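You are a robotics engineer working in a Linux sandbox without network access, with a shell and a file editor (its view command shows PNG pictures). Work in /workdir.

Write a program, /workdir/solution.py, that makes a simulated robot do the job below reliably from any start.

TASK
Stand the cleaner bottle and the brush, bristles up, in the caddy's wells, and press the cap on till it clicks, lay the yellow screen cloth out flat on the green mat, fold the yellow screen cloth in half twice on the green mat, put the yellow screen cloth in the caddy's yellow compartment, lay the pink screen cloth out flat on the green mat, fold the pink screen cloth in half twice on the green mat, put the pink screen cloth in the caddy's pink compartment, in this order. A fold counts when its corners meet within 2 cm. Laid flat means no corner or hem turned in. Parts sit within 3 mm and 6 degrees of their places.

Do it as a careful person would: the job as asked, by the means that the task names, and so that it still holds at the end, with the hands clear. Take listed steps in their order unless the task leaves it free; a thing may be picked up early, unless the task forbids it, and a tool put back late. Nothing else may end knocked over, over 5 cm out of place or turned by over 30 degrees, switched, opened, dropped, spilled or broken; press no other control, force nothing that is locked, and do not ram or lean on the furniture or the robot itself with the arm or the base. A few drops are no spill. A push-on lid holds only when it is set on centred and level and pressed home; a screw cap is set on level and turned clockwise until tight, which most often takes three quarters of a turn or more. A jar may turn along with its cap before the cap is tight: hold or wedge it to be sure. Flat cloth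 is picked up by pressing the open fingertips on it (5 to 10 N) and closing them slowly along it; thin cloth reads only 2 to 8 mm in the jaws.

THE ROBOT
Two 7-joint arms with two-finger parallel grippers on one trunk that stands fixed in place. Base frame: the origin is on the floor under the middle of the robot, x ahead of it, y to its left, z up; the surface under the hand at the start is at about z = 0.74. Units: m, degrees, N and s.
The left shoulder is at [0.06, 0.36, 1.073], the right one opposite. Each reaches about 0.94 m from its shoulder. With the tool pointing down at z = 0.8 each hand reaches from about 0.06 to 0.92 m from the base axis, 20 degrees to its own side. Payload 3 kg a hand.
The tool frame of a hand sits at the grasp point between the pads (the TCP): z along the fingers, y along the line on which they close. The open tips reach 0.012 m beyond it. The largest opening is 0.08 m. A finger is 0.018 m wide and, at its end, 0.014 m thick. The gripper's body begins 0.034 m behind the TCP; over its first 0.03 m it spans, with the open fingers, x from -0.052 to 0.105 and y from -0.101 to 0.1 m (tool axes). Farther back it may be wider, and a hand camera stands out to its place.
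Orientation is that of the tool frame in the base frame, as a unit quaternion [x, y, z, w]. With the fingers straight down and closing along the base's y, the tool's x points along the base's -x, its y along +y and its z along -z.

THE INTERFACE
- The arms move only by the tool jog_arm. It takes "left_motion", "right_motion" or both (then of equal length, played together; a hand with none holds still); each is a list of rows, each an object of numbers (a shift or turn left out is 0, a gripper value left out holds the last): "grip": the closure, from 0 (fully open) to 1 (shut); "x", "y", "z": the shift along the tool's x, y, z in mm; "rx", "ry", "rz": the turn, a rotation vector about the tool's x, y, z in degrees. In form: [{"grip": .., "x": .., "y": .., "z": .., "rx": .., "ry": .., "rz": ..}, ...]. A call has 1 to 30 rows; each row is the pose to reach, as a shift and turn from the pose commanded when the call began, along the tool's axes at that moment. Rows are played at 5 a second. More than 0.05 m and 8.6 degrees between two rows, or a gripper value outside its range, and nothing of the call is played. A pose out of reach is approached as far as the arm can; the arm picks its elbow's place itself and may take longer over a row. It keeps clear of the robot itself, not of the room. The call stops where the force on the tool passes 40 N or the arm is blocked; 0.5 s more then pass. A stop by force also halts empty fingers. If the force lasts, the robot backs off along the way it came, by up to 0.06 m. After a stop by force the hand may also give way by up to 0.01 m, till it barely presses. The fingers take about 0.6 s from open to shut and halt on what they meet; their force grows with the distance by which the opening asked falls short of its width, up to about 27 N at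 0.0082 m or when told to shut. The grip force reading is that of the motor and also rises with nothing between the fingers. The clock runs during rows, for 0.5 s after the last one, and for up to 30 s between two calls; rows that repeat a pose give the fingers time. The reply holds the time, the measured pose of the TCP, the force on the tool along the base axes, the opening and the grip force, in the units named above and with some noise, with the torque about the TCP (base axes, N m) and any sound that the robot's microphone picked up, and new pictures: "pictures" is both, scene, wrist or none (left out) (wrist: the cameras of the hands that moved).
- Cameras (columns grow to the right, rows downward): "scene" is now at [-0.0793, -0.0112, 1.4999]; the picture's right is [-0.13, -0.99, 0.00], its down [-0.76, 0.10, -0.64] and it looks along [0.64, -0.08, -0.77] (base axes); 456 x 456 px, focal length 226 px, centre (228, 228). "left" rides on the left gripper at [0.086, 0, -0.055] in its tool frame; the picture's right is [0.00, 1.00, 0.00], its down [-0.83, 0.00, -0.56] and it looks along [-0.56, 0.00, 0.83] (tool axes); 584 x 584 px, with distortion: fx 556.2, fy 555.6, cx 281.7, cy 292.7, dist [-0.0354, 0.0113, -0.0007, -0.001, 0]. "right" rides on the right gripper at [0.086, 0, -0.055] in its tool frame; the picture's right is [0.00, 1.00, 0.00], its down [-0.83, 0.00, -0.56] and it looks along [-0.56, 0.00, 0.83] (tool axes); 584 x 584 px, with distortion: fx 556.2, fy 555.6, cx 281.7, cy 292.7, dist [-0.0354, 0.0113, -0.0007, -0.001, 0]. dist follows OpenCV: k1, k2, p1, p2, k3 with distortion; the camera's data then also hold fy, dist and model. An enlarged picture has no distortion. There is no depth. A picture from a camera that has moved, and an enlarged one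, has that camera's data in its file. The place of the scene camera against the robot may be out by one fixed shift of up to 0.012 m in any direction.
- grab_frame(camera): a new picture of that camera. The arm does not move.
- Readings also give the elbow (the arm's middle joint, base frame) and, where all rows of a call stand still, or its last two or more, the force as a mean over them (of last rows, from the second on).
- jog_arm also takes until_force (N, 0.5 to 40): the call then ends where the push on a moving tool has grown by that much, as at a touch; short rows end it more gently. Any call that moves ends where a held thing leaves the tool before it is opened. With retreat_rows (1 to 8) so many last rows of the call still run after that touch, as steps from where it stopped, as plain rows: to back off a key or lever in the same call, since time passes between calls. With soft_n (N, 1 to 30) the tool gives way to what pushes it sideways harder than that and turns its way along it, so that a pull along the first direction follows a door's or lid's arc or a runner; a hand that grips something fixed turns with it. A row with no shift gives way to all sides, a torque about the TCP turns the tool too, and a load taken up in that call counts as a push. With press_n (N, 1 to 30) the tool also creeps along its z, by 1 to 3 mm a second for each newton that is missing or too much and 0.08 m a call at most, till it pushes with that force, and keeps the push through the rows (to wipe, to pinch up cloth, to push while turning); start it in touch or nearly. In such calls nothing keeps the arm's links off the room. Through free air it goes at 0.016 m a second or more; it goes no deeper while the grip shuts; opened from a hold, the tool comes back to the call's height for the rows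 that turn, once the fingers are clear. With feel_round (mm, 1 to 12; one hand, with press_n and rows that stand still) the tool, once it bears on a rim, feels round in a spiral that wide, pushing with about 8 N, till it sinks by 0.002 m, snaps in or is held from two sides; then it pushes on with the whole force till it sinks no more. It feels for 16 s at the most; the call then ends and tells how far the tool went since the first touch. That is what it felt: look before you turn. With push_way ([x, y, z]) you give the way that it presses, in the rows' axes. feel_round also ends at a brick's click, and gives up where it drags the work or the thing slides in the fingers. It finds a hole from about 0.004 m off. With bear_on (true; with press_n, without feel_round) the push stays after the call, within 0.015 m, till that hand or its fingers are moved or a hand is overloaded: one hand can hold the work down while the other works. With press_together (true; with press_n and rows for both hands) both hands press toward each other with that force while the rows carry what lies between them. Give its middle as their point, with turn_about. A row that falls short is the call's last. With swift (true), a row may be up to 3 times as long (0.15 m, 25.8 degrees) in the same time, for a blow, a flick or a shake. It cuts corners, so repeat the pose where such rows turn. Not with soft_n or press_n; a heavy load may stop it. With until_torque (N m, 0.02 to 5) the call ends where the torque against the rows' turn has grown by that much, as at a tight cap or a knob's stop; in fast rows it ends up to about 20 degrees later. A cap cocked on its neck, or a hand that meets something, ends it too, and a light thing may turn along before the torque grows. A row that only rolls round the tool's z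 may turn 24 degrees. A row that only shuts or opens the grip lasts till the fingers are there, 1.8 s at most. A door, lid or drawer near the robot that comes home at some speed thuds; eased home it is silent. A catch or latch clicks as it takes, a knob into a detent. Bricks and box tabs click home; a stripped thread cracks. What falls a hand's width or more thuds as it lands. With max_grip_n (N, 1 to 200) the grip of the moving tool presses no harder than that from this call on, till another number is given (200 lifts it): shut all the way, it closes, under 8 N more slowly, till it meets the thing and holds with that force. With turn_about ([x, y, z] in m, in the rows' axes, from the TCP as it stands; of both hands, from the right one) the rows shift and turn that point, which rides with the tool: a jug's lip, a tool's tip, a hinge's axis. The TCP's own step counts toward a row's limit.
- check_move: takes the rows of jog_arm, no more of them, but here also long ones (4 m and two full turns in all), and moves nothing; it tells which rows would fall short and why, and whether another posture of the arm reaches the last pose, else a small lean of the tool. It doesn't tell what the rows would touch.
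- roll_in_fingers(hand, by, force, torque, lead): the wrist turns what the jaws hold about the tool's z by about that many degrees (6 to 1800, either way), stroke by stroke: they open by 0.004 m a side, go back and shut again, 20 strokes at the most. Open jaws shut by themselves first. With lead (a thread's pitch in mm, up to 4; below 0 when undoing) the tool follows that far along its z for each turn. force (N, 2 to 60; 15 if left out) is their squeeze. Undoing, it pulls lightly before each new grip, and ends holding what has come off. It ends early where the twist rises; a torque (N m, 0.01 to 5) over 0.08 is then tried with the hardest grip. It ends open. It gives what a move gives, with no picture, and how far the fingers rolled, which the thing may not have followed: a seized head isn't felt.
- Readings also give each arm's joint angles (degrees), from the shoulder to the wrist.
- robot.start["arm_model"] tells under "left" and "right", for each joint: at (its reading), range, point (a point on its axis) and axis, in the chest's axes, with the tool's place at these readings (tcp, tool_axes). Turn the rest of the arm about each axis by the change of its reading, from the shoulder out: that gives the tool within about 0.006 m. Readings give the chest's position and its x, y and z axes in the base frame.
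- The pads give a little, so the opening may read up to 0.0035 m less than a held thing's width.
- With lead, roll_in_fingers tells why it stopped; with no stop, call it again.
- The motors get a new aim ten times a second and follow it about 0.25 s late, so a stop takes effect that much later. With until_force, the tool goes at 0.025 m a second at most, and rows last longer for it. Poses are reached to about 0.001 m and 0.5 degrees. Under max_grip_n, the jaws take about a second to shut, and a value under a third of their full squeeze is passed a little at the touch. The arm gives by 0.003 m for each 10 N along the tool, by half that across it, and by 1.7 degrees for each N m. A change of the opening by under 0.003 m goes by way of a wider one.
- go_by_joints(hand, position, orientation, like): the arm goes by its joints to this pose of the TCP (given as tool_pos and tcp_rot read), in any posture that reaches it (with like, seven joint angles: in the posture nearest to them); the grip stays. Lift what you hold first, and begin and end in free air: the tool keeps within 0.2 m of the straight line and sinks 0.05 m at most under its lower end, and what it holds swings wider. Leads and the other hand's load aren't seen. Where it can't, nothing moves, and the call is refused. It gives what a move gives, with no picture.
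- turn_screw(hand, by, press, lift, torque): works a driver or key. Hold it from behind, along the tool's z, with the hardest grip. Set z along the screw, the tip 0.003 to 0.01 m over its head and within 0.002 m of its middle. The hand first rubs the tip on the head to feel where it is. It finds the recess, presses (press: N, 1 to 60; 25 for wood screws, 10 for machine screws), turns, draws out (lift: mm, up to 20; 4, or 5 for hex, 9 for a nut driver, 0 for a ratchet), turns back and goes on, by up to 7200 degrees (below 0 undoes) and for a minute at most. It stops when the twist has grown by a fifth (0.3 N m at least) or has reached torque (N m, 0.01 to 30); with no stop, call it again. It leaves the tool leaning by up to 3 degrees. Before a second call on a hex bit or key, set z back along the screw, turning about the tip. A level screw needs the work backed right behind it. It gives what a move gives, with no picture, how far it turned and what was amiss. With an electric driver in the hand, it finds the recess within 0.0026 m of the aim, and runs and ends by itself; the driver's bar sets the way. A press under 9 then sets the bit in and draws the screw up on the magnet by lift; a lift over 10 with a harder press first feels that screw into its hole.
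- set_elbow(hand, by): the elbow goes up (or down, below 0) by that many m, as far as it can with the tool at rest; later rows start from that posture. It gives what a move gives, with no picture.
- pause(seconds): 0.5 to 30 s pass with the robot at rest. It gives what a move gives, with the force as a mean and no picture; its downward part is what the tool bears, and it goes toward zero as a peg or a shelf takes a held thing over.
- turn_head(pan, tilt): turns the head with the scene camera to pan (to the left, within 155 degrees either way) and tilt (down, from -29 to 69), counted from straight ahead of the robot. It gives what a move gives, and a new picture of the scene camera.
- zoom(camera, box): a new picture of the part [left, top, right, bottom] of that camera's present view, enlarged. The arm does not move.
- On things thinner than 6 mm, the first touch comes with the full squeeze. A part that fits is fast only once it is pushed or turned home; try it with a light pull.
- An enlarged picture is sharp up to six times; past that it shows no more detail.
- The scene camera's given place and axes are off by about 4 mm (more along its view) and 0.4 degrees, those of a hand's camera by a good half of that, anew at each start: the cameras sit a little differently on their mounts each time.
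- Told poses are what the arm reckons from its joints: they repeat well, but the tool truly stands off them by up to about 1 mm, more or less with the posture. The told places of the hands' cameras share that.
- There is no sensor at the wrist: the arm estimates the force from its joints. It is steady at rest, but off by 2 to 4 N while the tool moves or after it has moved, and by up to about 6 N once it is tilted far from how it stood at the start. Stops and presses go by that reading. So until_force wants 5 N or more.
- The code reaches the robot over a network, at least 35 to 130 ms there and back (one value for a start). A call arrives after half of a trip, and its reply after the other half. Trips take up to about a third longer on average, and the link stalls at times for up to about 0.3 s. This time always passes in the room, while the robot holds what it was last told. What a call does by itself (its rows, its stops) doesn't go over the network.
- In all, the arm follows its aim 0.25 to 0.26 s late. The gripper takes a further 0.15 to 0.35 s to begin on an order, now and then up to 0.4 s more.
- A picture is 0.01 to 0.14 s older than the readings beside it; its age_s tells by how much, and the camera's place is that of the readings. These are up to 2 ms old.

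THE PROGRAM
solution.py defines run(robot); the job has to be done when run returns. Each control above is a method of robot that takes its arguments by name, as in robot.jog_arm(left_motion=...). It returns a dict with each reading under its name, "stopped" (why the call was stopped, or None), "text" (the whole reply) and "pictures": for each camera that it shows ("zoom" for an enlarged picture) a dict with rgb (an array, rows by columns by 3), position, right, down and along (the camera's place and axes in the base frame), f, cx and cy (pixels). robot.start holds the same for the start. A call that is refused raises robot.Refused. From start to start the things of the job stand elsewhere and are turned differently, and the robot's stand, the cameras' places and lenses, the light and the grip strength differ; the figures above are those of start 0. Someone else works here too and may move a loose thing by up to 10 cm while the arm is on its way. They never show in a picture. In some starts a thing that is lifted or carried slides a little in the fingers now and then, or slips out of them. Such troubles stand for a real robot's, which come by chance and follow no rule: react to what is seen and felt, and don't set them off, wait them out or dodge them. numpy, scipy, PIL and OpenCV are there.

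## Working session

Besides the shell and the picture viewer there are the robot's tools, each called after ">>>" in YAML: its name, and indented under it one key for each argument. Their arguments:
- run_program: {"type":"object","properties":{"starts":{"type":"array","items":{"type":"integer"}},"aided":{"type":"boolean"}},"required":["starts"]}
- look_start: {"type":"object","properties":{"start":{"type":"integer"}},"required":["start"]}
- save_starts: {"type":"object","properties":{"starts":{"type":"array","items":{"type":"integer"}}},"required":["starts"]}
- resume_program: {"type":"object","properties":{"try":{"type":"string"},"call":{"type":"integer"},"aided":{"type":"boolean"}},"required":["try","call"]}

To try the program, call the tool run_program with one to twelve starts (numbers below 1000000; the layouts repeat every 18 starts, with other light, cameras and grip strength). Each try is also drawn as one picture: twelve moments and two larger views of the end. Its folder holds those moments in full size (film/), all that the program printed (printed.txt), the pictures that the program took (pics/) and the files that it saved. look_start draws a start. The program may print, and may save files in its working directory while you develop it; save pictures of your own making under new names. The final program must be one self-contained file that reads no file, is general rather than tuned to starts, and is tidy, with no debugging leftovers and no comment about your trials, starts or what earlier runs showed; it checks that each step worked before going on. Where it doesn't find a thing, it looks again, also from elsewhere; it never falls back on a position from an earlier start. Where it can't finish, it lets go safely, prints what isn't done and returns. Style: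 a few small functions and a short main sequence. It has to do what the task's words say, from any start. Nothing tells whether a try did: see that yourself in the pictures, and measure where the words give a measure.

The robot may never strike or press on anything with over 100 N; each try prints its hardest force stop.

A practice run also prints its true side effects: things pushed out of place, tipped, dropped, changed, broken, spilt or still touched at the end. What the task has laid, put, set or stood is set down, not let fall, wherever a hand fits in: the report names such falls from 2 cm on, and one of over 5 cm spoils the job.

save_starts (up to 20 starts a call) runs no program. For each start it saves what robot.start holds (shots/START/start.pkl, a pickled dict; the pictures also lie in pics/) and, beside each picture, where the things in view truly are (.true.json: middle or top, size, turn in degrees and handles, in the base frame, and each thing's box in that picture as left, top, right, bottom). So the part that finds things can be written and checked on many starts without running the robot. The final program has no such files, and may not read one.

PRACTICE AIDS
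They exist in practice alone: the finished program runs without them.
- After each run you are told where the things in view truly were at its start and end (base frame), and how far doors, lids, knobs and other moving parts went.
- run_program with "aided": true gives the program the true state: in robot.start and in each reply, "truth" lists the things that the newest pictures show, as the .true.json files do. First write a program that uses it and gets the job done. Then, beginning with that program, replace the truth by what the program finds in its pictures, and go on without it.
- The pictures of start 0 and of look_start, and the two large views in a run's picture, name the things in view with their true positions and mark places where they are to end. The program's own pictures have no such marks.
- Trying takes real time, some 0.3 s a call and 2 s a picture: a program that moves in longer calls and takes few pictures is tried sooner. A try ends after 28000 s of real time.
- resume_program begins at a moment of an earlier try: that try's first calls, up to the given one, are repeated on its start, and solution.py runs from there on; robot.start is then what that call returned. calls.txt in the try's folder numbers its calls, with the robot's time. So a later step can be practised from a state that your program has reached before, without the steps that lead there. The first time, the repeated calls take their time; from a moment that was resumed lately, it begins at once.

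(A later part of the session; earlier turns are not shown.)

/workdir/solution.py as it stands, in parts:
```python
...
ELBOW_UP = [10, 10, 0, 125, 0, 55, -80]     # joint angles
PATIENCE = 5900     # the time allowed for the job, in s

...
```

>>> run_program:
  starts: [180,183,184,185,186,189,191,192,194,196]
  aided: false

```text
start 180: the program ran to its end; ended at 669 s after 249 calls; force stops 0; side effects: none; picture: runs/097_start180/film.png
truly, at the start (base frame, m): cleaning caddy middle [0.688, -0.433, 0.758], turned -89.0 degrees; screen cleaner bottle middle [0.638, -0.433, 0.803], turned -89.0 degrees; dusting brush middle [0.738, -0.372, 0.791], turned -89.0 degrees; bottle cap middle [0.543, -0.369, 0.76], turned 91.0 degrees; yellow screen cloth middle [0.539, 0.208, 0.758], its own corners [[0.479, 0.138, 0.741], [0.527, 0.214, 0.741], [0.584, 0.308, 0.741], [0.621, 0.235, 0.753]], 21% lying open; green mat top [0.657, -0.225, 0.74], turned -90.0 degrees; caddy's yellow compartment top [0.591, -0.407, 0.744], turned -89.0 degrees; pink screen cloth middle [0.832, 0.232, 0.762], its own corners [[0.754, 0.172, 0.772], [0.758, 0.3, 0.741], [0.788, 0.344, 0.754], [0.906, 0.176, 0.754]], 26% lying open; caddy's pink compartment top [0.785, -0.405, 0.744], turned -89.0 degrees; orange t-shirt middle [0.62, -0.697, 0.793], its own corners (two of the hem, then the upper outer ends) [[0.741, -0.676, 0.795], [0.737, -0.741, 0.79], [0.65, -0.768, 0.791], [0.655, -0.625, 0.793]], the middle of its top edge [0.746, -0.697, 0.789], 28% lying open; folded orange t-shirt middle [0.63, -0.703, 0.771], turned -89.0 degrees; folded orange t-shirt middle [0.638, -0.698, 0.75], turned -91.0 degrees
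truly, at the end (base frame, m): cleaning caddy middle [0.69, -0.433, 0.758], turned -89.0 degrees; screen cleaner bottle middle [0.611, -0.531, 0.803], turned -90.0 degrees; dusting brush middle [0.721, -0.53, 0.791], turned -29.0 degrees; bottle cap middle [0.611, -0.531, 0.853], turned 151.0 degrees; yellow screen cloth middle [0.595, -0.408, 0.748], its own corners [[0.673, -0.349, 0.747], [0.671, -0.353, 0.749], [0.677, -0.358, 0.745], [0.674, -0.35, 0.745]], 26% lying open; green mat top [0.657, -0.225, 0.74], turned -90.0 degrees; caddy's yellow compartment top [0.592, -0.407, 0.744], turned -89.0 degrees; pink screen cloth middle [0.788, -0.402, 0.748], its own corners [[0.865, -0.344, 0.745], [0.863, -0.339, 0.746], [0.862, -0.337, 0.747], [0.861, -0.337, 0.749]], 27% lying open; caddy's pink compartment top [0.786, -0.405, 0.744], turned -89.0 degrees; orange t-shirt middle [0.62, -0.697, 0.793], its own corners (two of the hem, then the upper outer ends) [[0.741, -0.676, 0.795], [0.737, -0.741, 0.79], [0.65, -0.768, 0.791], [0.655, -0.625, 0.793]], the middle of its top edge [0.746, -0.697, 0.789], 28% lying open; folded orange t-shirt middle [0.63, -0.703, 0.771], turned -89.0 degrees

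start 183: the program ran to its end; ended at 748 s after 288 calls; force stops 3, the hardest at 40 N; side effects: none; picture: runs/097_start183/film.png
truly, at the start (base frame, m): cleaning caddy middle [0.591, -0.241, 0.758], turned -90.0 degrees; screen cleaner bottle middle [0.541, -0.241, 0.803], turned -90.0 degrees; dusting brush middle [0.641, -0.181, 0.791], turned -90.0 degrees; bottle cap middle [0.446, -0.176, 0.76], turned 90.0 degrees; yellow screen cloth middle [0.488, 0.358, 0.758], its own corners [[0.428, 0.289, 0.741], [0.477, 0.364, 0.741], [0.534, 0.458, 0.741], [0.571, 0.385, 0.753]], 21% lying open; green mat top [0.607, -0.075, 0.74], turned -90.0 degrees; caddy's yellow compartment top [0.494, -0.214, 0.744], turned -90.0 degrees; pink screen cloth middle [0.725, 0.354, 0.761], its own corners [[0.634, 0.305, 0.741], [0.669, 0.413, 0.742], [0.682, 0.454, 0.769], [0.798, 0.278, 0.767]], 27% lying open; caddy's pink compartment top [0.688, -0.213, 0.744], turned -90.0 degrees
truly, at the end (base frame, m): cleaning caddy middle [0.59, -0.241, 0.758], turned -90.0 degrees; screen cleaner bottle middle [0.509, -0.338, 0.803], turned -89.0 degrees; dusting brush middle [0.62, -0.338, 0.791], turned -29.0 degrees; bottle cap middle [0.509, -0.338, 0.853], turned 30.0 degrees; yellow screen cloth middle [0.497, -0.212, 0.748], its own corners [[0.576, -0.151, 0.747], [0.574, -0.152, 0.746], [0.577, -0.158, 0.745], [0.575, -0.155, 0.75]], 26% lying open; green mat top [0.607, -0.075, 0.74], turned -90.0 degrees; caddy's yellow compartment top [0.493, -0.214, 0.744], turned -90.0 degrees; pink screen cloth middle [0.68, -0.21, 0.748], its own corners [[0.752, -0.142, 0.747], [0.75, -0.14, 0.748], [0.749, -0.14, 0.75], [0.75, -0.145,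 0.745]], 26% lying open; caddy's pink compartment top [0.687, -0.214, 0.744], turned -90.0 degrees; orange t-shirt middle [0.571, -0.546, 0.793], its own corners (two of the hem, then the upper outer ends) [[0.691, -0.526, 0.795], [0.687, -0.591, 0.79], [0.6, -0.617, 0.791], [0.605, -0.475, 0.793]], the middle of its top edge [0.696, -0.547, 0.789], 28% lying open

start 184: the program ran to its end; ended at 1549 s after 530 calls; force stops 8, the hardest at 40 N; side effects: none; picture: runs/097_start184/film.png
truly, at the start (base frame, m): cleaning caddy middle [0.638, -0.298, 0.758], turned -96.0 degrees; screen cleaner bottle middle [0.588, -0.292, 0.803], turned -96.0 degrees; dusting brush middle [0.694, -0.244, 0.791], turned -96.0 degrees; bottle cap middle [0.501, -0.217, 0.76], turned 84.0 degrees; yellow screen cloth middle [0.489, 0.308, 0.758], its own corners [[0.429, 0.238, 0.741], [0.477, 0.314, 0.741], [0.534, 0.408, 0.741], [0.571, 0.335, 0.753]], 21% lying open; green mat top [0.607, -0.125, 0.74], turned -90.0 degrees; caddy's yellow compartment top [0.545, -0.26, 0.744], turned -96.0 degrees; pink screen cloth middle [0.725, 0.304, 0.761], its own corners [[0.634, 0.255, 0.741], [0.67, 0.363, 0.742], [0.682, 0.403, 0.769], [0.799, 0.228, 0.767]], 27% lying open; caddy's pink compartment top [0.737, -0.282, 0.744], turned -96.0 degrees
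truly, at the end (base frame, m): cleaning caddy middle [0.625, -0.378, 0.758], turned -77.0 degrees; screen cleaner bottle middle [0.57, -0.491, 0.803], turned -70.0 degrees; dusting brush middle [0.676, -0.466, 0.791], turned -23.0 degrees; bottle cap middle [0.57, -0.491, 0.853], turned 101.0 degrees; yellow screen cloth middle [0.532, -0.373, 0.748], its own corners [[0.594, -0.296, 0.749], [0.593, -0.299, 0.751], [0.601, -0.304, 0.745], [0.596, -0.298, 0.747]], 26% lying open; green mat top [0.607, -0.125, 0.74], turned -90.0 degrees; caddy's yellow compartment top [0.525, -0.373, 0.744], turned -77.0 degrees; pink screen cloth middle [0.707, -0.33, 0.748], its own corners [[0.762, -0.249, 0.747], [0.763, -0.251, 0.745], [0.759, -0.246, 0.749], [0.759, -0.246, 0.747]], 26% lying open; caddy's pink compartment top [0.714, -0.33, 0.744], turned -77.0 degrees; orange t-shirt middle [0.581, -0.637, 0.793], its own corners (two of the hem, then the upper outer ends) [[0.696, -0.596, 0.795], [0.704, -0.66, 0.79], [0.623, -0.702, 0.791], [0.603, -0.56, 0.793]], the middle of its top edge [0.705, -0.616, 0.789], 27% lying open; folded orange t-shirt middle [0.592, -0.639, 0.771], turned -79.0 degrees; folded orange t-shirt middle [0.603, -0.627, 0.75], turned -82.0 degrees

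start 185: the program ran to its end; ended at 1855 s after 702 calls; force stops 20, the hardest at 40 N; side effects: none; picture: runs/097_start185/film.png
truly, at the start (base frame, m): cleaning caddy middle [0.726, -0.244, 0.758], turned -95.0 degrees; screen cleaner bottle middle [0.676, -0.24, 0.803], turned -95.0 degrees; dusting brush middle [0.781, -0.188, 0.791], turned -95.0 degrees; bottle cap middle [0.587, -0.167, 0.76], turned 85.0 degrees; yellow screen cloth middle [0.588, 0.358, 0.758], its own corners [[0.528, 0.289, 0.741], [0.577, 0.364, 0.741], [0.634, 0.458, 0.741], [0.671, 0.385, 0.753]], 21% lying open; green mat top [0.707, -0.075, 0.74], turned -90.0 degrees; caddy's yellow compartment top [0.631, -0.209, 0.744], turned -95.0 degrees; pink screen cloth middle [0.825, 0.354, 0.761], its own corners [[0.734, 0.305, 0.741], [0.769, 0.413, 0.742], [0.782, 0.454, 0.769], [0.898, 0.278, 0.767]], 27% lying open; caddy's pink compartment top [0.825, -0.225, 0.744], turned -95.0 degrees; orange t-shirt middle [0.671, -0.546, 0.793], its own corners (two of the hem, then the upper outer ends) [[0.791, -0.526, 0.795], [0.787, -0.591, 0.79], [0.7, -0.617, 0.791], [0.705, -0.475, 0.793]], the middle of its top edge [0.796, -0.547, 0.789], 28% lying open; folded orange t-shirt middle [0.68, -0.553, 0.771], turned -89.0 degrees; folded orange t-shirt middle [0.689, -0.548, 0.75], turned -91.0 degrees
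truly, at the end (base frame, m): cleaning caddy middle [0.727, -0.244, 0.758], turned -95.0 degrees; screen cleaner bottle middle [0.64, -0.335, 0.803], turned -95.0 degrees; dusting brush middle [0.75, -0.343, 0.791], turned -45.0 degrees; bottle cap middle [0.64, -0.335, 0.853], turned 145.0 degrees; yellow screen cloth middle [0.637, -0.205, 0.748], its own corners [[0.723, -0.156, 0.747], [0.722, -0.155, 0.748], [0.719, -0.153, 0.762], [0.721, -0.159, 0.745]], 26% lying open; green mat top [0.707, -0.075, 0.74], turned -90.0 degrees; caddy's yellow compartment top [0.633, -0.209, 0.744], turned -95.0 degrees; pink screen cloth middle [0.821, -0.217, 0.748], its own corners [[0.895, -0.152, 0.747], [0.893, -0.149, 0.748], [0.895, -0.15, 0.753], [0.894, -0.158, 0.745]], 27% lying open; caddy's pink compartment top [0.826, -0.225, 0.744], turned -95.0 degrees; orange t-shirt middle [0.671, -0.546, 0.793], its own corners (two of the hem, then the upper outer ends) [[0.791, -0.526, 0.795], [0.787, -0.591, 0.79], [0.7, -0.617, 0.791], [0.705, -0.475, 0.793]], the middle of its top edge [0.796, -0.547, 0.789], 28% lying open

start 186: the program ran to its end; ended at 688 s after 267 calls; force stops 3, the hardest at 40 N; side effects: none; picture: runs/097_start186/film.png
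truly, at the start (base frame, m): cleaning caddy middle [0.636, -0.284, 0.758], turned -89.0 degrees; screen cleaner bottle middle [0.586, -0.285, 0.803], turned -89.0 degrees; dusting brush middle [0.685, -0.223, 0.791], turned -89.0 degrees; bottle cap middle [0.49, -0.222, 0.76], turned 91.0 degrees; yellow screen cloth middle [0.538, 0.308, 0.758], its own corners [[0.478, 0.239, 0.741], [0.527, 0.314, 0.741], [0.584, 0.408, 0.741], [0.621, 0.335, 0.753]], 21% lying open; green mat top [0.657, -0.125, 0.74], turned -90.0 degrees; caddy's yellow compartment top [0.538, -0.259, 0.744], turned -89.0 degrees; pink screen cloth middle [0.819, 0.345, 0.759], its own corners [[0.737, 0.296, 0.775], [0.736, 0.402, 0.741], [0.779, 0.456, 0.768], [0.885, 0.268, 0.752]], 30% lying open; caddy's pink compartment top [0.732, -0.255, 0.744], turned -89.0 degrees
truly, at the end (base frame, m): cleaning caddy middle [0.635, -0.284, 0.758], turned -89.0 degrees; screen cleaner bottle middle [0.557, -0.384, 0.803], turned -89.0 degrees; dusting brush middle [0.666, -0.382, 0.791], turned -29.0 degrees; bottle cap middle [0.557, -0.384, 0.853], turned 151.0 degrees; yellow screen cloth middle [0.542, -0.259, 0.748], its own corners [[0.62, -0.205, 0.745], [0.619, -0.199, 0.746], [0.618, -0.195, 0.746], [0.616, -0.199, 0.749]], 26% lying open; green mat top [0.657, -0.125, 0.74], turned -90.0 degrees; caddy's yellow compartment top [0.538, -0.259, 0.744], turned -89.0 degrees; pink screen cloth middle [0.724, -0.249, 0.748], its own corners [[0.792, -0.178, 0.75], [0.793, -0.184, 0.745], [0.794, -0.179, 0.747], [0.792, -0.177, 0.748]], 27% lying open; caddy's pink compartment top [0.731, -0.256, 0.744], turned -89.0 degrees; orange t-shirt middle [0.621, -0.596, 0.793], its own corners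 (two of the hem, then the upper outer ends) [[0.741, -0.576, 0.795], [0.737, -0.641, 0.79], [0.65, -0.667, 0.791], [0.655, -0.525, 0.793]], the middle of its top edge [0.746, -0.597, 0.789], 28% lying open

start 189: the program ran to its end; ended at 620 s after 234 calls; force stops 0; side effects: none; picture: runs/097_start189/film.png
truly, at the start (base frame, m): cleaning caddy middle [0.605, -0.295, 0.758], turned -93.0 degrees; screen cleaner bottle middle [0.555, -0.293, 0.803], turned -93.0 degrees; dusting brush middle [0.658, -0.238, 0.791], turned -93.0 degrees; bottle cap middle [0.464, -0.224, 0.76], turned 87.0 degrees; yellow screen cloth middle [0.488, 0.308, 0.758], its own corners [[0.428, 0.239, 0.741], [0.477, 0.314, 0.741], [0.534, 0.408, 0.741], [0.571, 0.335, 0.753]], 21% lying open; green mat top [0.607, -0.125, 0.74], turned -90.0 degrees; caddy's yellow compartment top [0.51, -0.264, 0.744], turned -93.0 degrees; pink screen cloth middle [0.725, 0.304, 0.761], its own corners [[0.634, 0.255, 0.741], [0.67, 0.363, 0.742], [0.682, 0.404, 0.769], [0.798, 0.228, 0.767]], 27% lying open; caddy's pink compartment top [0.704, -0.273, 0.744], turned -93.0 degrees
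truly, at the end (base frame, m): cleaning caddy middle [0.605, -0.295, 0.758], turned -93.0 degrees; screen cleaner bottle middle [0.52, -0.389, 0.803], turned -92.0 degrees; dusting brush middle [0.63, -0.394, 0.791], turned -43.0 degrees; bottle cap middle [0.52, -0.389, 0.853], turned 147.0 degrees; yellow screen cloth middle [0.514, -0.265, 0.748], its own corners [[0.592, -0.207, 0.747], [0.595, -0.208, 0.748], [0.595, -0.215, 0.745], [0.594, -0.209, 0.746]], 26% lying open; green mat top [0.607, -0.125, 0.74], turned -90.0 degrees; caddy's yellow compartment top [0.509, -0.264, 0.744], turned -93.0 degrees; pink screen cloth middle [0.701, -0.272, 0.748], its own corners [[0.781, -0.216, 0.745], [0.771, -0.207, 0.755], [0.772, -0.207, 0.752], [0.773, -0.208, 0.745]], 27% lying open; caddy's pink compartment top [0.703, -0.273, 0.744], turned -93.0 degrees; orange t-shirt middle [0.571, -0.596, 0.793], its own corners (two of the hem, then the upper outer ends) [[0.691, -0.576, 0.795], [0.687, -0.641, 0.79], [0.6, -0.667, 0.791], [0.605, -0.525, 0.793]], the middle of its top edge [0.696, -0.597, 0.789], 28% lying open

start 191: the program ran to its end; ended at 959 s after 355 calls; force stops 1, the hardest at 40 N; side effects: none; picture: runs/097_start191/film.png
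truly, at the start (base frame, m): cleaning caddy middle [0.591, -0.298, 0.758], turned -91.0 degrees; screen cleaner bottle middle [0.541, -0.297, 0.803], turned -91.0 degrees; dusting brush middle [0.642, -0.238, 0.791], turned -91.0 degrees; bottle cap middle [0.447, -0.231, 0.76], turned 89.0 degrees; yellow screen cloth middle [0.489, 0.308, 0.758], its own corners [[0.429, 0.238, 0.741], [0.477, 0.314, 0.741], [0.534, 0.408, 0.741], [0.571, 0.335, 0.753]], 21% lying open; green mat top [0.607, -0.125, 0.74], turned -90.0 degrees; caddy's yellow compartment top [0.494, -0.269, 0.744], turned -91.0 degrees; pink screen cloth middle [0.78, 0.311, 0.757], its own corners [[0.734, 0.241, 0.776], [0.727, 0.383, 0.741], [0.774, 0.438, 0.769], [0.853, 0.268, 0.741]], 31% lying open; caddy's pink compartment top [0.688, -0.272, 0.744], turned -91.0 degrees
truly, at the end (base frame, m): cleaning caddy middle [0.59, -0.299, 0.758], turned -90.0 degrees; screen cleaner bottle middle [0.51, -0.395, 0.803], turned -90.0 degrees; dusting brush middle [0.619, -0.397, 0.791], turned -31.0 degrees; bottle cap middle [0.51, -0.395, 0.853], turned 150.0 degrees; yellow screen cloth middle [0.5, -0.272, 0.748], its own corners [[0.578, -0.213, 0.746], [0.576, -0.214, 0.748], [0.582, -0.222, 0.745], [0.58, -0.215, 0.745]], 27% lying open; green mat top [0.607, -0.125, 0.74], turned -90.0 degrees; caddy's yellow compartment top [0.493, -0.271, 0.744], turned -90.0 degrees; pink screen cloth middle [0.686, -0.272, 0.748], its own corners [[0.755, -0.202, 0.748], [0.758, -0.205, 0.747], [0.759, -0.211, 0.745], [0.754, -0.204, 0.75]], 27% lying open; caddy's pink compartment top [0.687, -0.273, 0.744], turned -90.0 degrees; orange t-shirt middle [0.57, -0.597, 0.793], its own corners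 (two of the hem, then the upper outer ends) [[0.691, -0.576, 0.795], [0.687, -0.641, 0.79], [0.6, -0.668, 0.791], [0.605, -0.525, 0.793]], the middle of its top edge [0.696, -0.597, 0.789], 28% lying open

start 192: the program ran to its end; ended at 508 s after 207 calls; force stops 2, the hardest at 40 N; side effects: none; picture: runs/097_start192/film.png
truly, at the start (base frame, m): cleaning caddy middle [0.635, -0.235, 0.758], turned -90.0 degrees; screen cleaner bottle middle [0.585, -0.235, 0.803], turned -90.0 degrees; dusting brush middle [0.685, -0.175, 0.791], turned -90.0 degrees; bottle cap middle [0.49, -0.17, 0.76], turned 90.0 degrees; yellow screen cloth middle [0.539, 0.408, 0.758], its own corners [[0.479, 0.338, 0.741], [0.527, 0.414, 0.741], [0.584, 0.508, 0.741], [0.621, 0.435, 0.753]], 21% lying open; green mat top [0.657, -0.025, 0.74], turned -90.0 degrees; caddy's yellow compartment top [0.538, -0.208, 0.744], turned -90.0 degrees; pink screen cloth middle [0.775, 0.404, 0.761], its own corners [[0.684, 0.355, 0.741], [0.72, 0.463, 0.742], [0.732, 0.503, 0.769], [0.849, 0.328, 0.767]], 27% lying open; caddy's pink compartment top [0.732, -0.208, 0.744], turned -90.0 degrees; orange t-shirt middle [0.62, -0.497, 0.793], its own corners (two of the hem, then the upper outer ends) [[0.741, -0.476, 0.795], [0.737, -0.541, 0.79], [0.65, -0.568, 0.791], [0.655, -0.425, 0.793]], the middle of its top edge [0.746, -0.497, 0.789], 28% lying open; folded orange t-shirt middle [0.63, -0.503, 0.771], turned -89.0 degrees; folded orange t-shirt middle [0.638, -0.498, 0.75], turned -91.0 degrees
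truly, at the end (base frame, m): cleaning caddy middle [0.635, -0.235, 0.758], turned -90.0 degrees; screen cleaner bottle middle [0.556, -0.332, 0.803], turned -90.0 degrees; dusting brush middle [0.665, -0.332, 0.791], turned -30.0 degrees; bottle cap middle [0.556, -0.332, 0.853], turned 150.0 degrees; yellow screen cloth middle [0.541, -0.206, 0.748], its own corners [[0.619, -0.145, 0.747], [0.617, -0.149, 0.749], [0.62, -0.154, 0.745], [0.621, -0.148, 0.747]], 27% lying open; green mat top [0.657, -0.025, 0.74], turned -90.0 degrees; caddy's yellow compartment top [0.538, -0.208, 0.744], turned -90.0 degrees; pink screen cloth middle [0.73, -0.206, 0.748], its own corners [[0.806, -0.15, 0.745], [0.804, -0.141, 0.745], [0.802, -0.139, 0.746], [0.802, -0.14, 0.749]], 27% lying open; caddy's pink compartment top [0.732, -0.208, 0.744], turned -90.0 degrees; orange t-shirt middle [0.62, -0.497, 0.793], its own corners (two of the hem, then the upper outer ends) [[0.741, -0.476, 0.795], [0.737, -0.541, 0.79], [0.65, -0.568, 0.791], [0.655, -0.425, 0.793]], the middle of its top edge [0.746, -0.497, 0.789], 28% lying open; folded orange t-shirt middle [0.63, -0.503, 0.771], turned -89.0 degrees; folded orange t-shirt middle [0.638, -0.498, 0.75], turned -91.0 degrees

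start 194: the program ran to its end; ended at 697 s after 264 calls; force stops 0; side effects: none; picture: runs/097_start194/film.png
truly, at the start (base frame, m): cleaning caddy middle [0.577, -0.256, 0.758], turned -88.0 degrees; screen cleaner bottle middle [0.527, -0.257, 0.803], turned -88.0 degrees; dusting brush middle [0.625, -0.194, 0.791], turned -88.0 degrees; bottle cap middle [0.43, -0.195, 0.76], turned 92.0 degrees; yellow screen cloth middle [0.438, 0.358, 0.758], its own corners [[0.378, 0.289, 0.741], [0.427, 0.364, 0.741], [0.484, 0.458, 0.741], [0.521, 0.385, 0.753]], 21% lying open; green mat top [0.557, -0.075, 0.74], turned -90.0 degrees; caddy's yellow compartment top [0.479, -0.232, 0.744], turned -88.0 degrees; pink screen cloth middle [0.759, 0.355, 0.758], its own corners [[0.66, 0.337, 0.769], [0.723, 0.44, 0.741], [0.754, 0.485, 0.754], [0.854, 0.242, 0.741]], 36% lying open; caddy's pink compartment top [0.673, -0.225, 0.744], turned -88.0 degrees; orange t-shirt middle [0.521, -0.546, 0.793], its own corners (two of the hem, then the upper outer ends) [[0.641, -0.526, 0.795], [0.637, -0.591, 0.79], [0.55, -0.617, 0.791], [0.555, -0.475, 0.793]], the middle of its top edge [0.646, -0.547, 0.789], 28% lying open; folded orange t-shirt middle [0.53, -0.553, 0.771], turned -89.0 degrees; folded orange t-shirt middle [0.539, -0.548, 0.75], turned -91.0 degrees
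truly, at the end (base frame, m): cleaning caddy middle [0.576, -0.256, 0.758], turned -88.0 degrees; screen cleaner bottle middle [0.499, -0.356, 0.803], turned -89.0 degrees; dusting brush middle [0.609, -0.352, 0.791], turned -28.0 degrees; bottle cap middle [0.499, -0.356, 0.853], turned 32.0 degrees; yellow screen cloth middle [0.485, -0.233, 0.748], its own corners [[0.563, -0.175, 0.748], [0.561, -0.169, 0.748], [0.56, -0.172, 0.746], [0.561, -0.175, 0.745]], 26% lying open; green mat top [0.557, -0.075, 0.74], turned -90.0 degrees; caddy's yellow compartment top [0.478, -0.232, 0.744], turned -88.0 degrees; pink screen cloth middle [0.667, -0.225, 0.748], its own corners [[0.731, -0.153, 0.749], [0.732, -0.155, 0.745], [0.732, -0.151, 0.747], [0.729, -0.149, 0.748]], 26% lying open; caddy's pink compartment top [0.672, -0.226, 0.744], turned -88.0 degrees; orange t-shirt middle [0.521, -0.546, 0.793], its own corners (two of the hem, then the upper outer ends) [[0.641, -0.526, 0.795], [0.637, -0.591, 0.79], [0.55, -0.617, 0.791], [0.555, -0.475, 0.793]], the middle of its top edge [0.646, -0.547, 0.789], 28% lying open

start 196: the program ran to its end; ended at 810 s after 309 calls; force stops 2, the hardest at 40 N; side effects: none; picture: runs/097_start196/film.png
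truly, at the start (base frame, m): cleaning caddy middle [0.58, -0.187, 0.758], turned -83.0 degrees; screen cleaner bottle middle [0.53, -0.192, 0.803], turned -83.0 degrees; dusting brush middle [0.622, -0.121, 0.791], turned -83.0 degrees; bottle cap middle [0.428, -0.139, 0.76], turned 97.0 degrees; yellow screen cloth middle [0.488, 0.408, 0.758], its own corners [[0.428, 0.339, 0.741], [0.477, 0.414, 0.741], [0.534, 0.508, 0.741], [0.571, 0.435, 0.753]], 21% lying open; green mat top [0.607, -0.025, 0.74], turned -90.0 degrees; caddy's yellow compartment top [0.48, -0.171, 0.744], turned -83.0 degrees; pink screen cloth middle [0.767, 0.415, 0.76], its own corners [[0.702, 0.361, 0.782], [0.691, 0.469, 0.761], [0.714, 0.518, 0.741], [0.83, 0.346, 0.758]], 27% lying open; caddy's pink compartment top [0.673, -0.148, 0.744], turned -83.0 degrees
truly, at the end (base frame, m): cleaning caddy middle [0.579, -0.186, 0.758], turned -83.0 degrees; screen cleaner bottle middle [0.511, -0.292, 0.803], turned -81.0 degrees; dusting brush middle [0.62, -0.28, 0.791], turned -23.0 degrees; bottle cap middle [0.511, -0.292, 0.853], turned 146.0 degrees; yellow screen cloth middle [0.484, -0.169, 0.748], its own corners [[0.554, -0.1, 0.747], [0.554, -0.104, 0.751], [0.557, -0.107, 0.745], [0.554, -0.102, 0.746]], 27% lying open; green mat top [0.607, -0.025, 0.74], turned -90.0 degrees; caddy's yellow compartment top [0.48, -0.171, 0.744], turned -83.0 degrees; pink screen cloth middle [0.665, -0.142, 0.748], its own corners [[0.728, -0.067, 0.746], [0.727, -0.071, 0.745], [0.729, -0.069, 0.751], [0.725, -0.066, 0.747]], 26% lying open; caddy's pink compartment top [0.673, -0.148, 0.744], turned -83.0 degrees; orange t-shirt middle [0.571, -0.496, 0.793], its own corners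 (two of the hem, then the upper outer ends) [[0.691, -0.476, 0.795], [0.687, -0.541, 0.79], [0.6, -0.567, 0.791], [0.605, -0.425, 0.793]], the middle of its top edge [0.696, -0.497, 0.789], 28% lying open
```

```bash
cd /workdir; cat runs/097_start*/printed.txt | head; python3 - <<'E'
import numpy as np, itertools
D={180:([.69,-.433,-89],[.611,-.531],[.721,-.53],[[0.673,-0.349,0.747],[0.671,-0.353,0.749],[0.677,-0.358,0.745],[0.674,-0.35,0.745]],[[0.865,-0.344,0.745],[0.863,-0.339,0.746],[0.862,-0.337,0.747],[0.861,-0.337,0.749]]),
183:([.59,-.241,-90],[.509,-.338],[.62,-.338],[[0.576,-0.151,0.747],[0.574,-0.152,0.746],[0.577,-0.158,0.745],[0.575,-0.155,0.75]],[[0.752,-0.142,0.747],[0.75,-0.14,0.748],[0.749,-0.14,0.75],[0.75,-0.145,0.745]]),
184:([.625,-.378,-77],[.57,-.491],[.676,-.466],[[0.594,-0.296,0.749],[0.593,-0.299,0.751],[0.601,-0.304,0.745],[0.596,-0.298,0.747]],[[0.762,-0.249,0.747],[0.763,-0.251,0.745],[0.759,-0.246,0.749],[0.759,-0.246,0.747]]),
185:([.727,-.244,-95],[.64,-.335],[.75,-.343],[[0.723,-0.156,0.747],[0.722,-0.155,0.748],[0.719,-0.153,0.762],[0.721,-0.159,0.745]],[[0.895,-0.152,0.747],[0.893,-0.149,0.748],[0.895,-0.15,0.753],[0.894,-0.158,0.745]]),
186:([.635,-.284,-89],[.557,-.384],[.666,-.382],[[0.62,-0.205,0.745],[0.619,-0.199,0.746],[0.618,-0.195,0.746],[0.616,-0.199,0.749]],[[0.792,-0.178,0.75],[0.793,-0.184,0.745],[0.794,-0.179,0.747],[0.792,-0.177,0.748]]),
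189:([.605,-.295,-93],[.52,-.389],[.63,-.394],[[0.592,-0.207,0.747],[0.595,-0.208,0.748],[0.595,-0.215,0.745],[0.594,-0.209,0.746]],[[0.781,-0.216,0.745],[0.771,-0.207,0.755],[0.772,-0.207,0.752],[0.773,-0.208,0.745]]),
191:([.59,-.299,-90],[.51,-.395],[.619,-.397],[[0.578,-0.213,0.746],[0.576,-0.214,0.748],[0.582,-0.222,0.745],[0.58,-0.215,0.745]],[[0.755,-0.202,0.748],[0.758,-0.205,0.747],[0.759,-0.211,0.745],[0.754,-0.204,0.75]]),
192:([.635,-.235,-90],[.556,-.332],[.665,-.332],[[0.619,-0.145,0.747],[0.617,-0.149,0.749],[0.62,-0.154,0.745],[0.621,-0.148,0.747]],[[0.806,-0.15,0.745],[0.804,-0.141,0.745],[0.802,-0.139,0.746],[0.802,-0.14,0.749]]),
194:([.576,-.256,-88],[.499,-.356],[.609,-.352],[[0.563,-0.175,0.748],[0.561,-0.169,0.748],[0.56,-0.172,0.746],[0.561,-0.175,0.745]],[[0.731,-0.153,0.749],[0.732,-0.155,0.745],[0.732,-0.151,0.747],[0.729,-0.149,0.748]]),
196:([.579,-.186,-83],[.511,-.292],[.62,-.28],[[0.554,-0.1,0.747],[0.554,-0.104,0.751],[0.557,-0.107,0.745],[0.554,-0.102,0.746]],[[0.728,-0.067,0.746],[0.727,-0.071,0.745],[0.729,-0.069,0.751],[0.725,-0.066,0.747]])}
for s,(c,b,r,y,p) in D.items():
    a=np.radians(c[2]+90); R=np.array([[np.cos(a),np.sin(a)],[-np.sin(a),np.cos(a)]])
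    sp=lambda q:round(1000*max(np.linalg.norm(np.subtract(u,v)) for u,v in itertools.combinations(q,2)))
    print(s,(1000*R@np.subtract(b,c[:2])).round(),(1000*R@np.subtract(r,c[:2])).round(),sp(y),sp(p))
E
grep -n "^BOTTLE\|^BRUSH" solution.py; ls runs/097_start184 runs/097_start184/film; ls runs/097_start184/pics | wc -l; head -3 runs/097_start184/calls.txt | cut -c1-250; grep -i "stop\|force\|block" runs/097_start184/calls.txt | grep -v "until_force\|press_n" | cut -c1-200 | head -30; ls runs/097_start184/pics | grep png | tr '\n' ' '
```

```text
180 [-81. -97.] [ 29. -98.] 10 9
183 [-81. -97.] [ 30. -97.] 7 7
184 [-79. -98.] [ 30. -97.] 11 8
185 [-79. -98.] [ 32. -97.] 18 11
186 [-80. -99.] [ 29. -99.] 10 8
189 [-80. -98.] [ 30. -98.] 9 17
191 [-80. -96.] [ 29. -98.] 10 10
192 [-79. -97.] [ 30. -97.] 9 12
194 [-80. -97.] [ 30. -97.] 7 7
196 [-80. -97.] [ 29. -98.] 8 7
264:BOTTLE = Part('bottle', 'blue', [(1, 18, 28, 18, 1), (28, 18, 66, 18, 0), (66, 18, 80, 18, 1), (80, 18, 91, 12, 1),
266:BRUSH = Part('brush', 'wood', [(1, 14, 52, 14, 1), (52, 14, 65, 14, 0), (65, 12, 93, 15, 0)], 0.064, 0.028, (0.03, -0.097))
runs/097_start184:
calls.txt
film
film.png
pics
printed.txt
solution.py

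runs/097_start184/film:
00_0s.png
01_36s.png
02_84s.png
03_186s.png
04_271s.png
05_403s.png
06_503s.png
07_695s.png
08_955s.png
09_1182s.png
10_1385s.png
11_1549s.png
252
1 5.4 s jog_arm
2 8.0 s jog_arm
3 10.6 s jog_arm
000_left.png 000_right.png 000_scene.png 001_left.png 001_right.png 003_left.png 003_right.png 004_left.png 004_right.png 006_left.png 006_right.png 008_right.png 010_right.png 019_right.png 020_right.png 021_right.png 033_right.png 034_right.png 036_right.png 037_right.png 076_right.png 077_right.png 083_right.png 084_right.png 089_right.png 091_right.png 128_right.png 129_right.png 138_left.png 138_right.png 139_left.png 139_right.png 149_left.png 149_right.png 153_left.png 153_right.png 166_left.png 166_right.png 176_left.png 176_right.png 179_left.png 179_right.png 189_left.png 189_right.png 192_left.png 192_right.png 202_left.png 202_right.png 205_left.png 205_right.png 219_left.png 219_right.png 236_left.png 236_right.png 248_left.png 248_right.png 258_left.png 258_right.png 261_left.png 261_right.png 274_left.png 274_right.png 286_left.png 286_right.png 292_left.png 292_right.png 304_left.png 304_right.png 311_left.png 311_right.png 325_left.png 325_right.png 334_left.png 334_right.png 342_left.png 342_right.png 350_left.png 350_right.png 351_left.png 351_right.png 365_left.png 365_right.png 372_left.png 372_right.png 386_left.png 386_right.png 402_left.png 402_right.png 404_right.png 415_right.png 416_left.png 416_right.png 428_left.png 428_right.png 431_left.png 431_right.png 440_left.png 440_right.png 443_left.png 443_right.png 455_left.png 455_right.png 466_left.png 466_right.png 474_left.png 474_right.png 487_left.png 487_right.png 495_left.png 495_right.png 497_left.png 497_right.png 508_left.png 508_right.png 522_left.png 522_right.png 533_left.png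 533_right.png 540_left.png 540_right.png 556_left.png 556_right.png 571_left.png 571_right.png 573_right.png 584_right.png 
```

View /workdir/runs/097_start184/film.png

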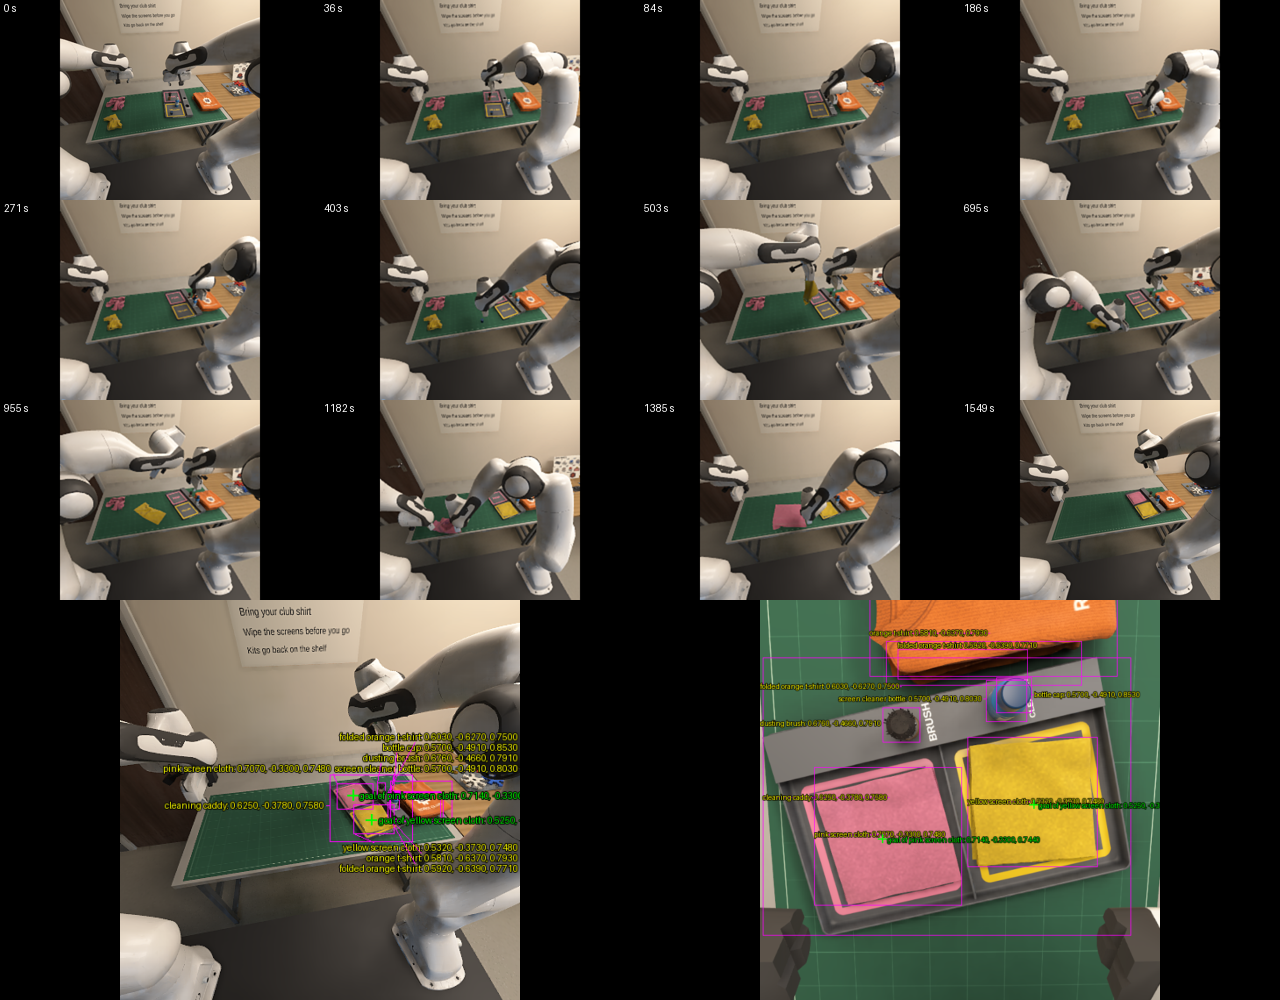

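```bash
cd /workdir; sed -i 's/^PATIENCE = 5900     #/PATIENCE = 25000    #/' solution.py; diff solution.py runs/097_start184/solution.py; python3 -c "
import ast; ast.parse(open('solution.py').read()); import solution; print('ok', solution.PATIENCE)"; python3 - <<'E'
import cv2, numpy as np
ims=[]
for n in '010 021 033 034 036 037 076 077 083 084 089 128'.split():
    im=cv2.resize(cv2.imread(f'runs/097_start184/pics/{n}_right.png'),(330,330)); cv2.putText(im,n,(4,20),0,0.7,(0,255,255),2); ims.append(im)
cv2.imwrite('view/b.png',np.vstack([np.hstack(ims[i:i+4]) for i in (0,4,8)]))
E
sed -n '20,115p' runs/097_start184/calls.txt | awk '{printf "%s:%s:%s ", $1,$2,substr($4,1,4)}'; echo
```

```text
582c582
< PATIENCE = 25000    # the time allowed for the job, in s
---
> PATIENCE = 5900     # the time allowed for the job, in s
ok 25000
20:42.8:jog_ 21:43.8:jog_ 22:46.4:jog_ 23:47.5:jog_ 24:48.5:jog_ 25:50.9:jog_ 26:53.3:jog_ 27:55.8:jog_ 28:58.4:jog_ 29:60.5:jog_ 30:62.4:jog_ 31:65.8:jog_ 32:67.2:jog_ 33:84.4:jog_ 34:85.8:jog_ 35:88.0:jog_ 36:96.8:jog_ 37:99.8:jog_ 38:101.9:jog_ 39:124.3:jog_ 40:127.1:jog_ 41:129.3:jog_ 42:143.0:jog_ 43:146.2:jog_ 44:148.4:jog_ 45:164.1:jog_ 46:167.5:jog_ 47:170.1:jog_ 48:185.7:jog_ 49:189.0:jog_ 50:191.2:jog_ 51:206.4:jog_ 52:209.8:jog_ 53:215.4:jog_ 54:216.4:jog_ 55:217.5:jog_ 56:220.1:jog_ 57:223.0:jog_ 58:225.1:jog_ 59:226.8:jog_ 60:227.9:jog_ 61:229.1:jog_ 62:231.9:jog_ 63:234.9:jog_ 64:237.0:jog_ 65:238.2:jog_ 66:239.4:jog_ 67:240.6:jog_ 68:243.3:jog_ 69:246.6:jog_ 70:248.7:jog_ 71:250.6:jog_ 72:255.3:jog_ 73:256.8:jog_ 74:268.4:jog_ 75:269.9:jog_ 76:271.1:jog_ 77:277.6:jog_ 78:279.0:jog_ 79:281.1:jog_ 80:287.4:jog_ 81:290.1:jog_ 82:292.3:jog_ 83:302.1:jog_ 84:304.9:jog_ 85:307.0:jog_ 86:328.2:jog_ 87:331.4:jog_ 88:333.5:jog_ 89:355.9:jog_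 90:358.9:jog_ 91:361.1:jog_ 92:382.6:jog_ 93:387.2:jog_ 94:393.2:jog_ 95:394.4:jog_ 96:395.6:jog_ 97:396.8:jog_ 98:398.4:go_b 99:400.2:jog_ 100:403.4:jog_ 101:405.5:jog_ 102:406.7:jog_ 103:412.0:jog_ 104:414.1:jog_ 105:417.4:jog_ 106:419.0:jog_ 107:419.7:jog_ 108:421.9:jog_ 109:423.9:jog_ 110:426.6:jog_ 111:427.5:jog_ 112:431.6:jog_ 113:433.9:jog_ 114:438.9:jog_ 115:443.0:jog_ 
```

View /workdir/view/b.png

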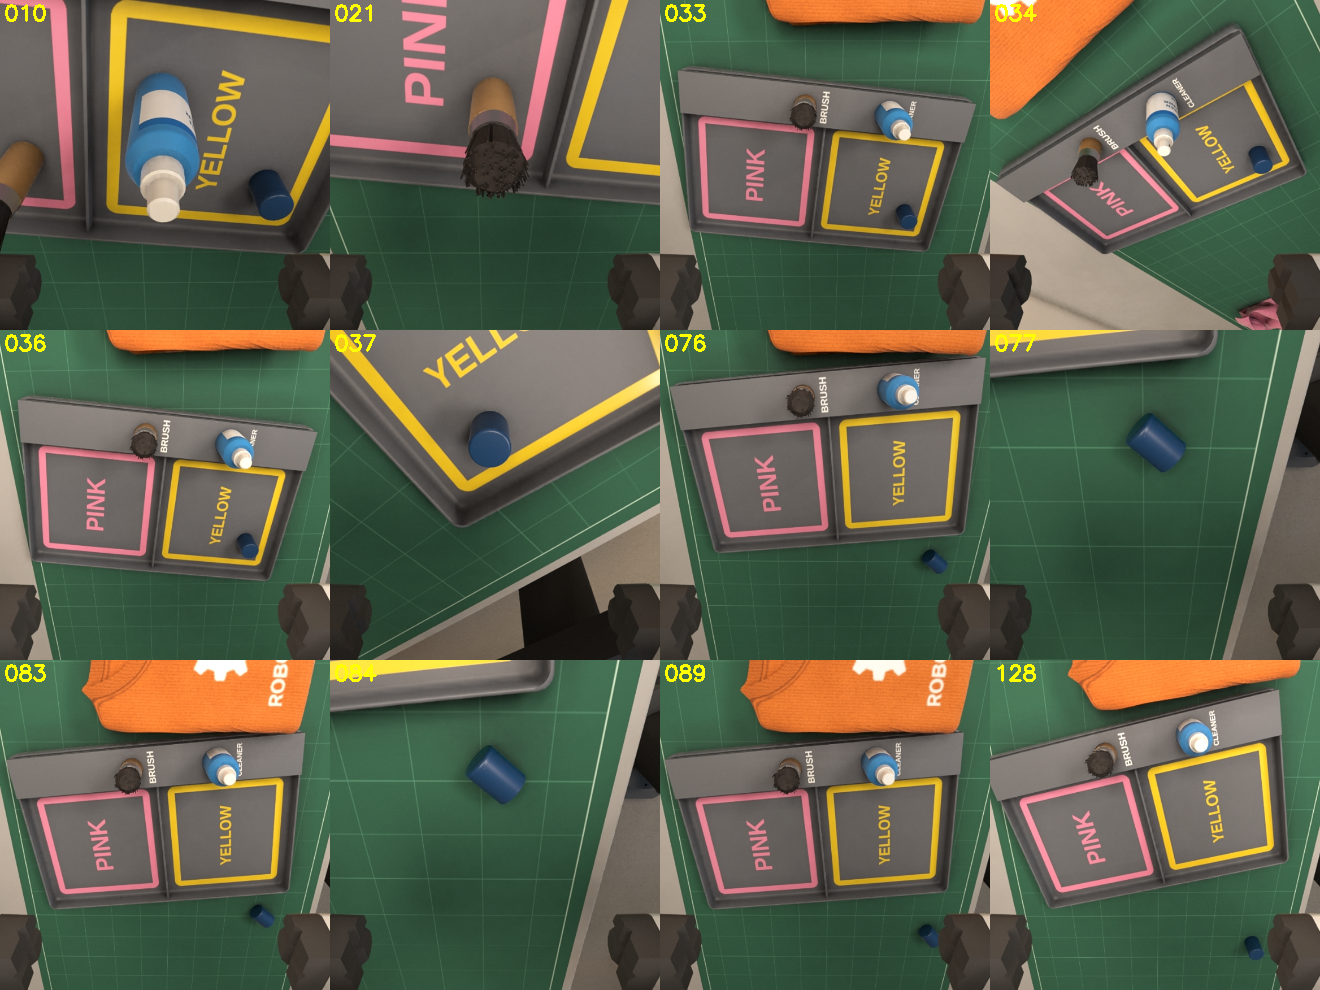

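```bash
cd /workdir; python3 - <<'E'
import cv2, numpy as np, glob
ims=[]
for s in (180,183,184,185,186,189,191,192,194,196):
    im=cv2.resize(cv2.imread(sorted(glob.glob(f'runs/097_start{s}/pics/*_right.png'))[-1]),(320,320)); cv2.putText(im,str(s),(4,20),0,0.7,(0,255,255),2); ims.append(im)
cv2.imwrite('view/b.png',np.vstack([np.hstack(ims[i:i+5]) for i in (0,5)]))
E
grep -n -i -E "open\(|truth|debug|start [0-9]|trial" solution.py | grep -v nearly_open
```

```text
(no output)
```

View /workdir/view/b.png

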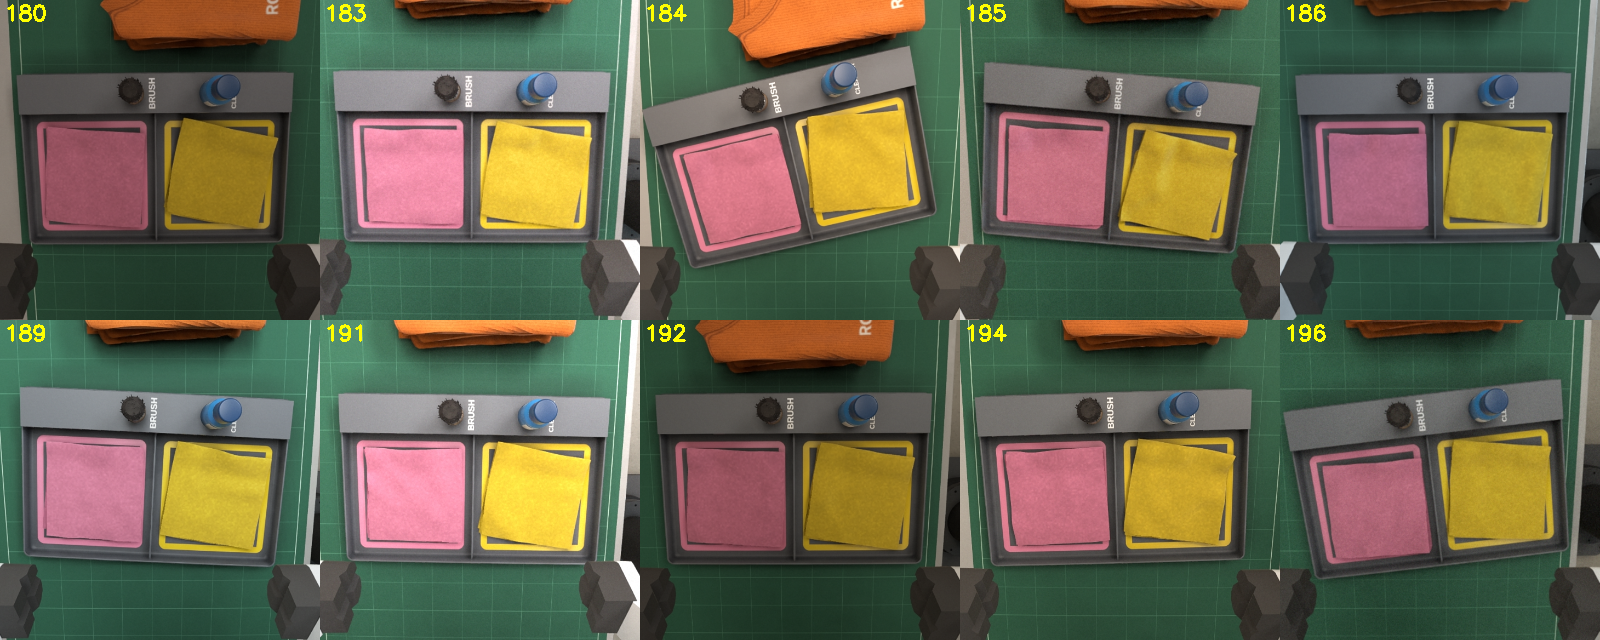

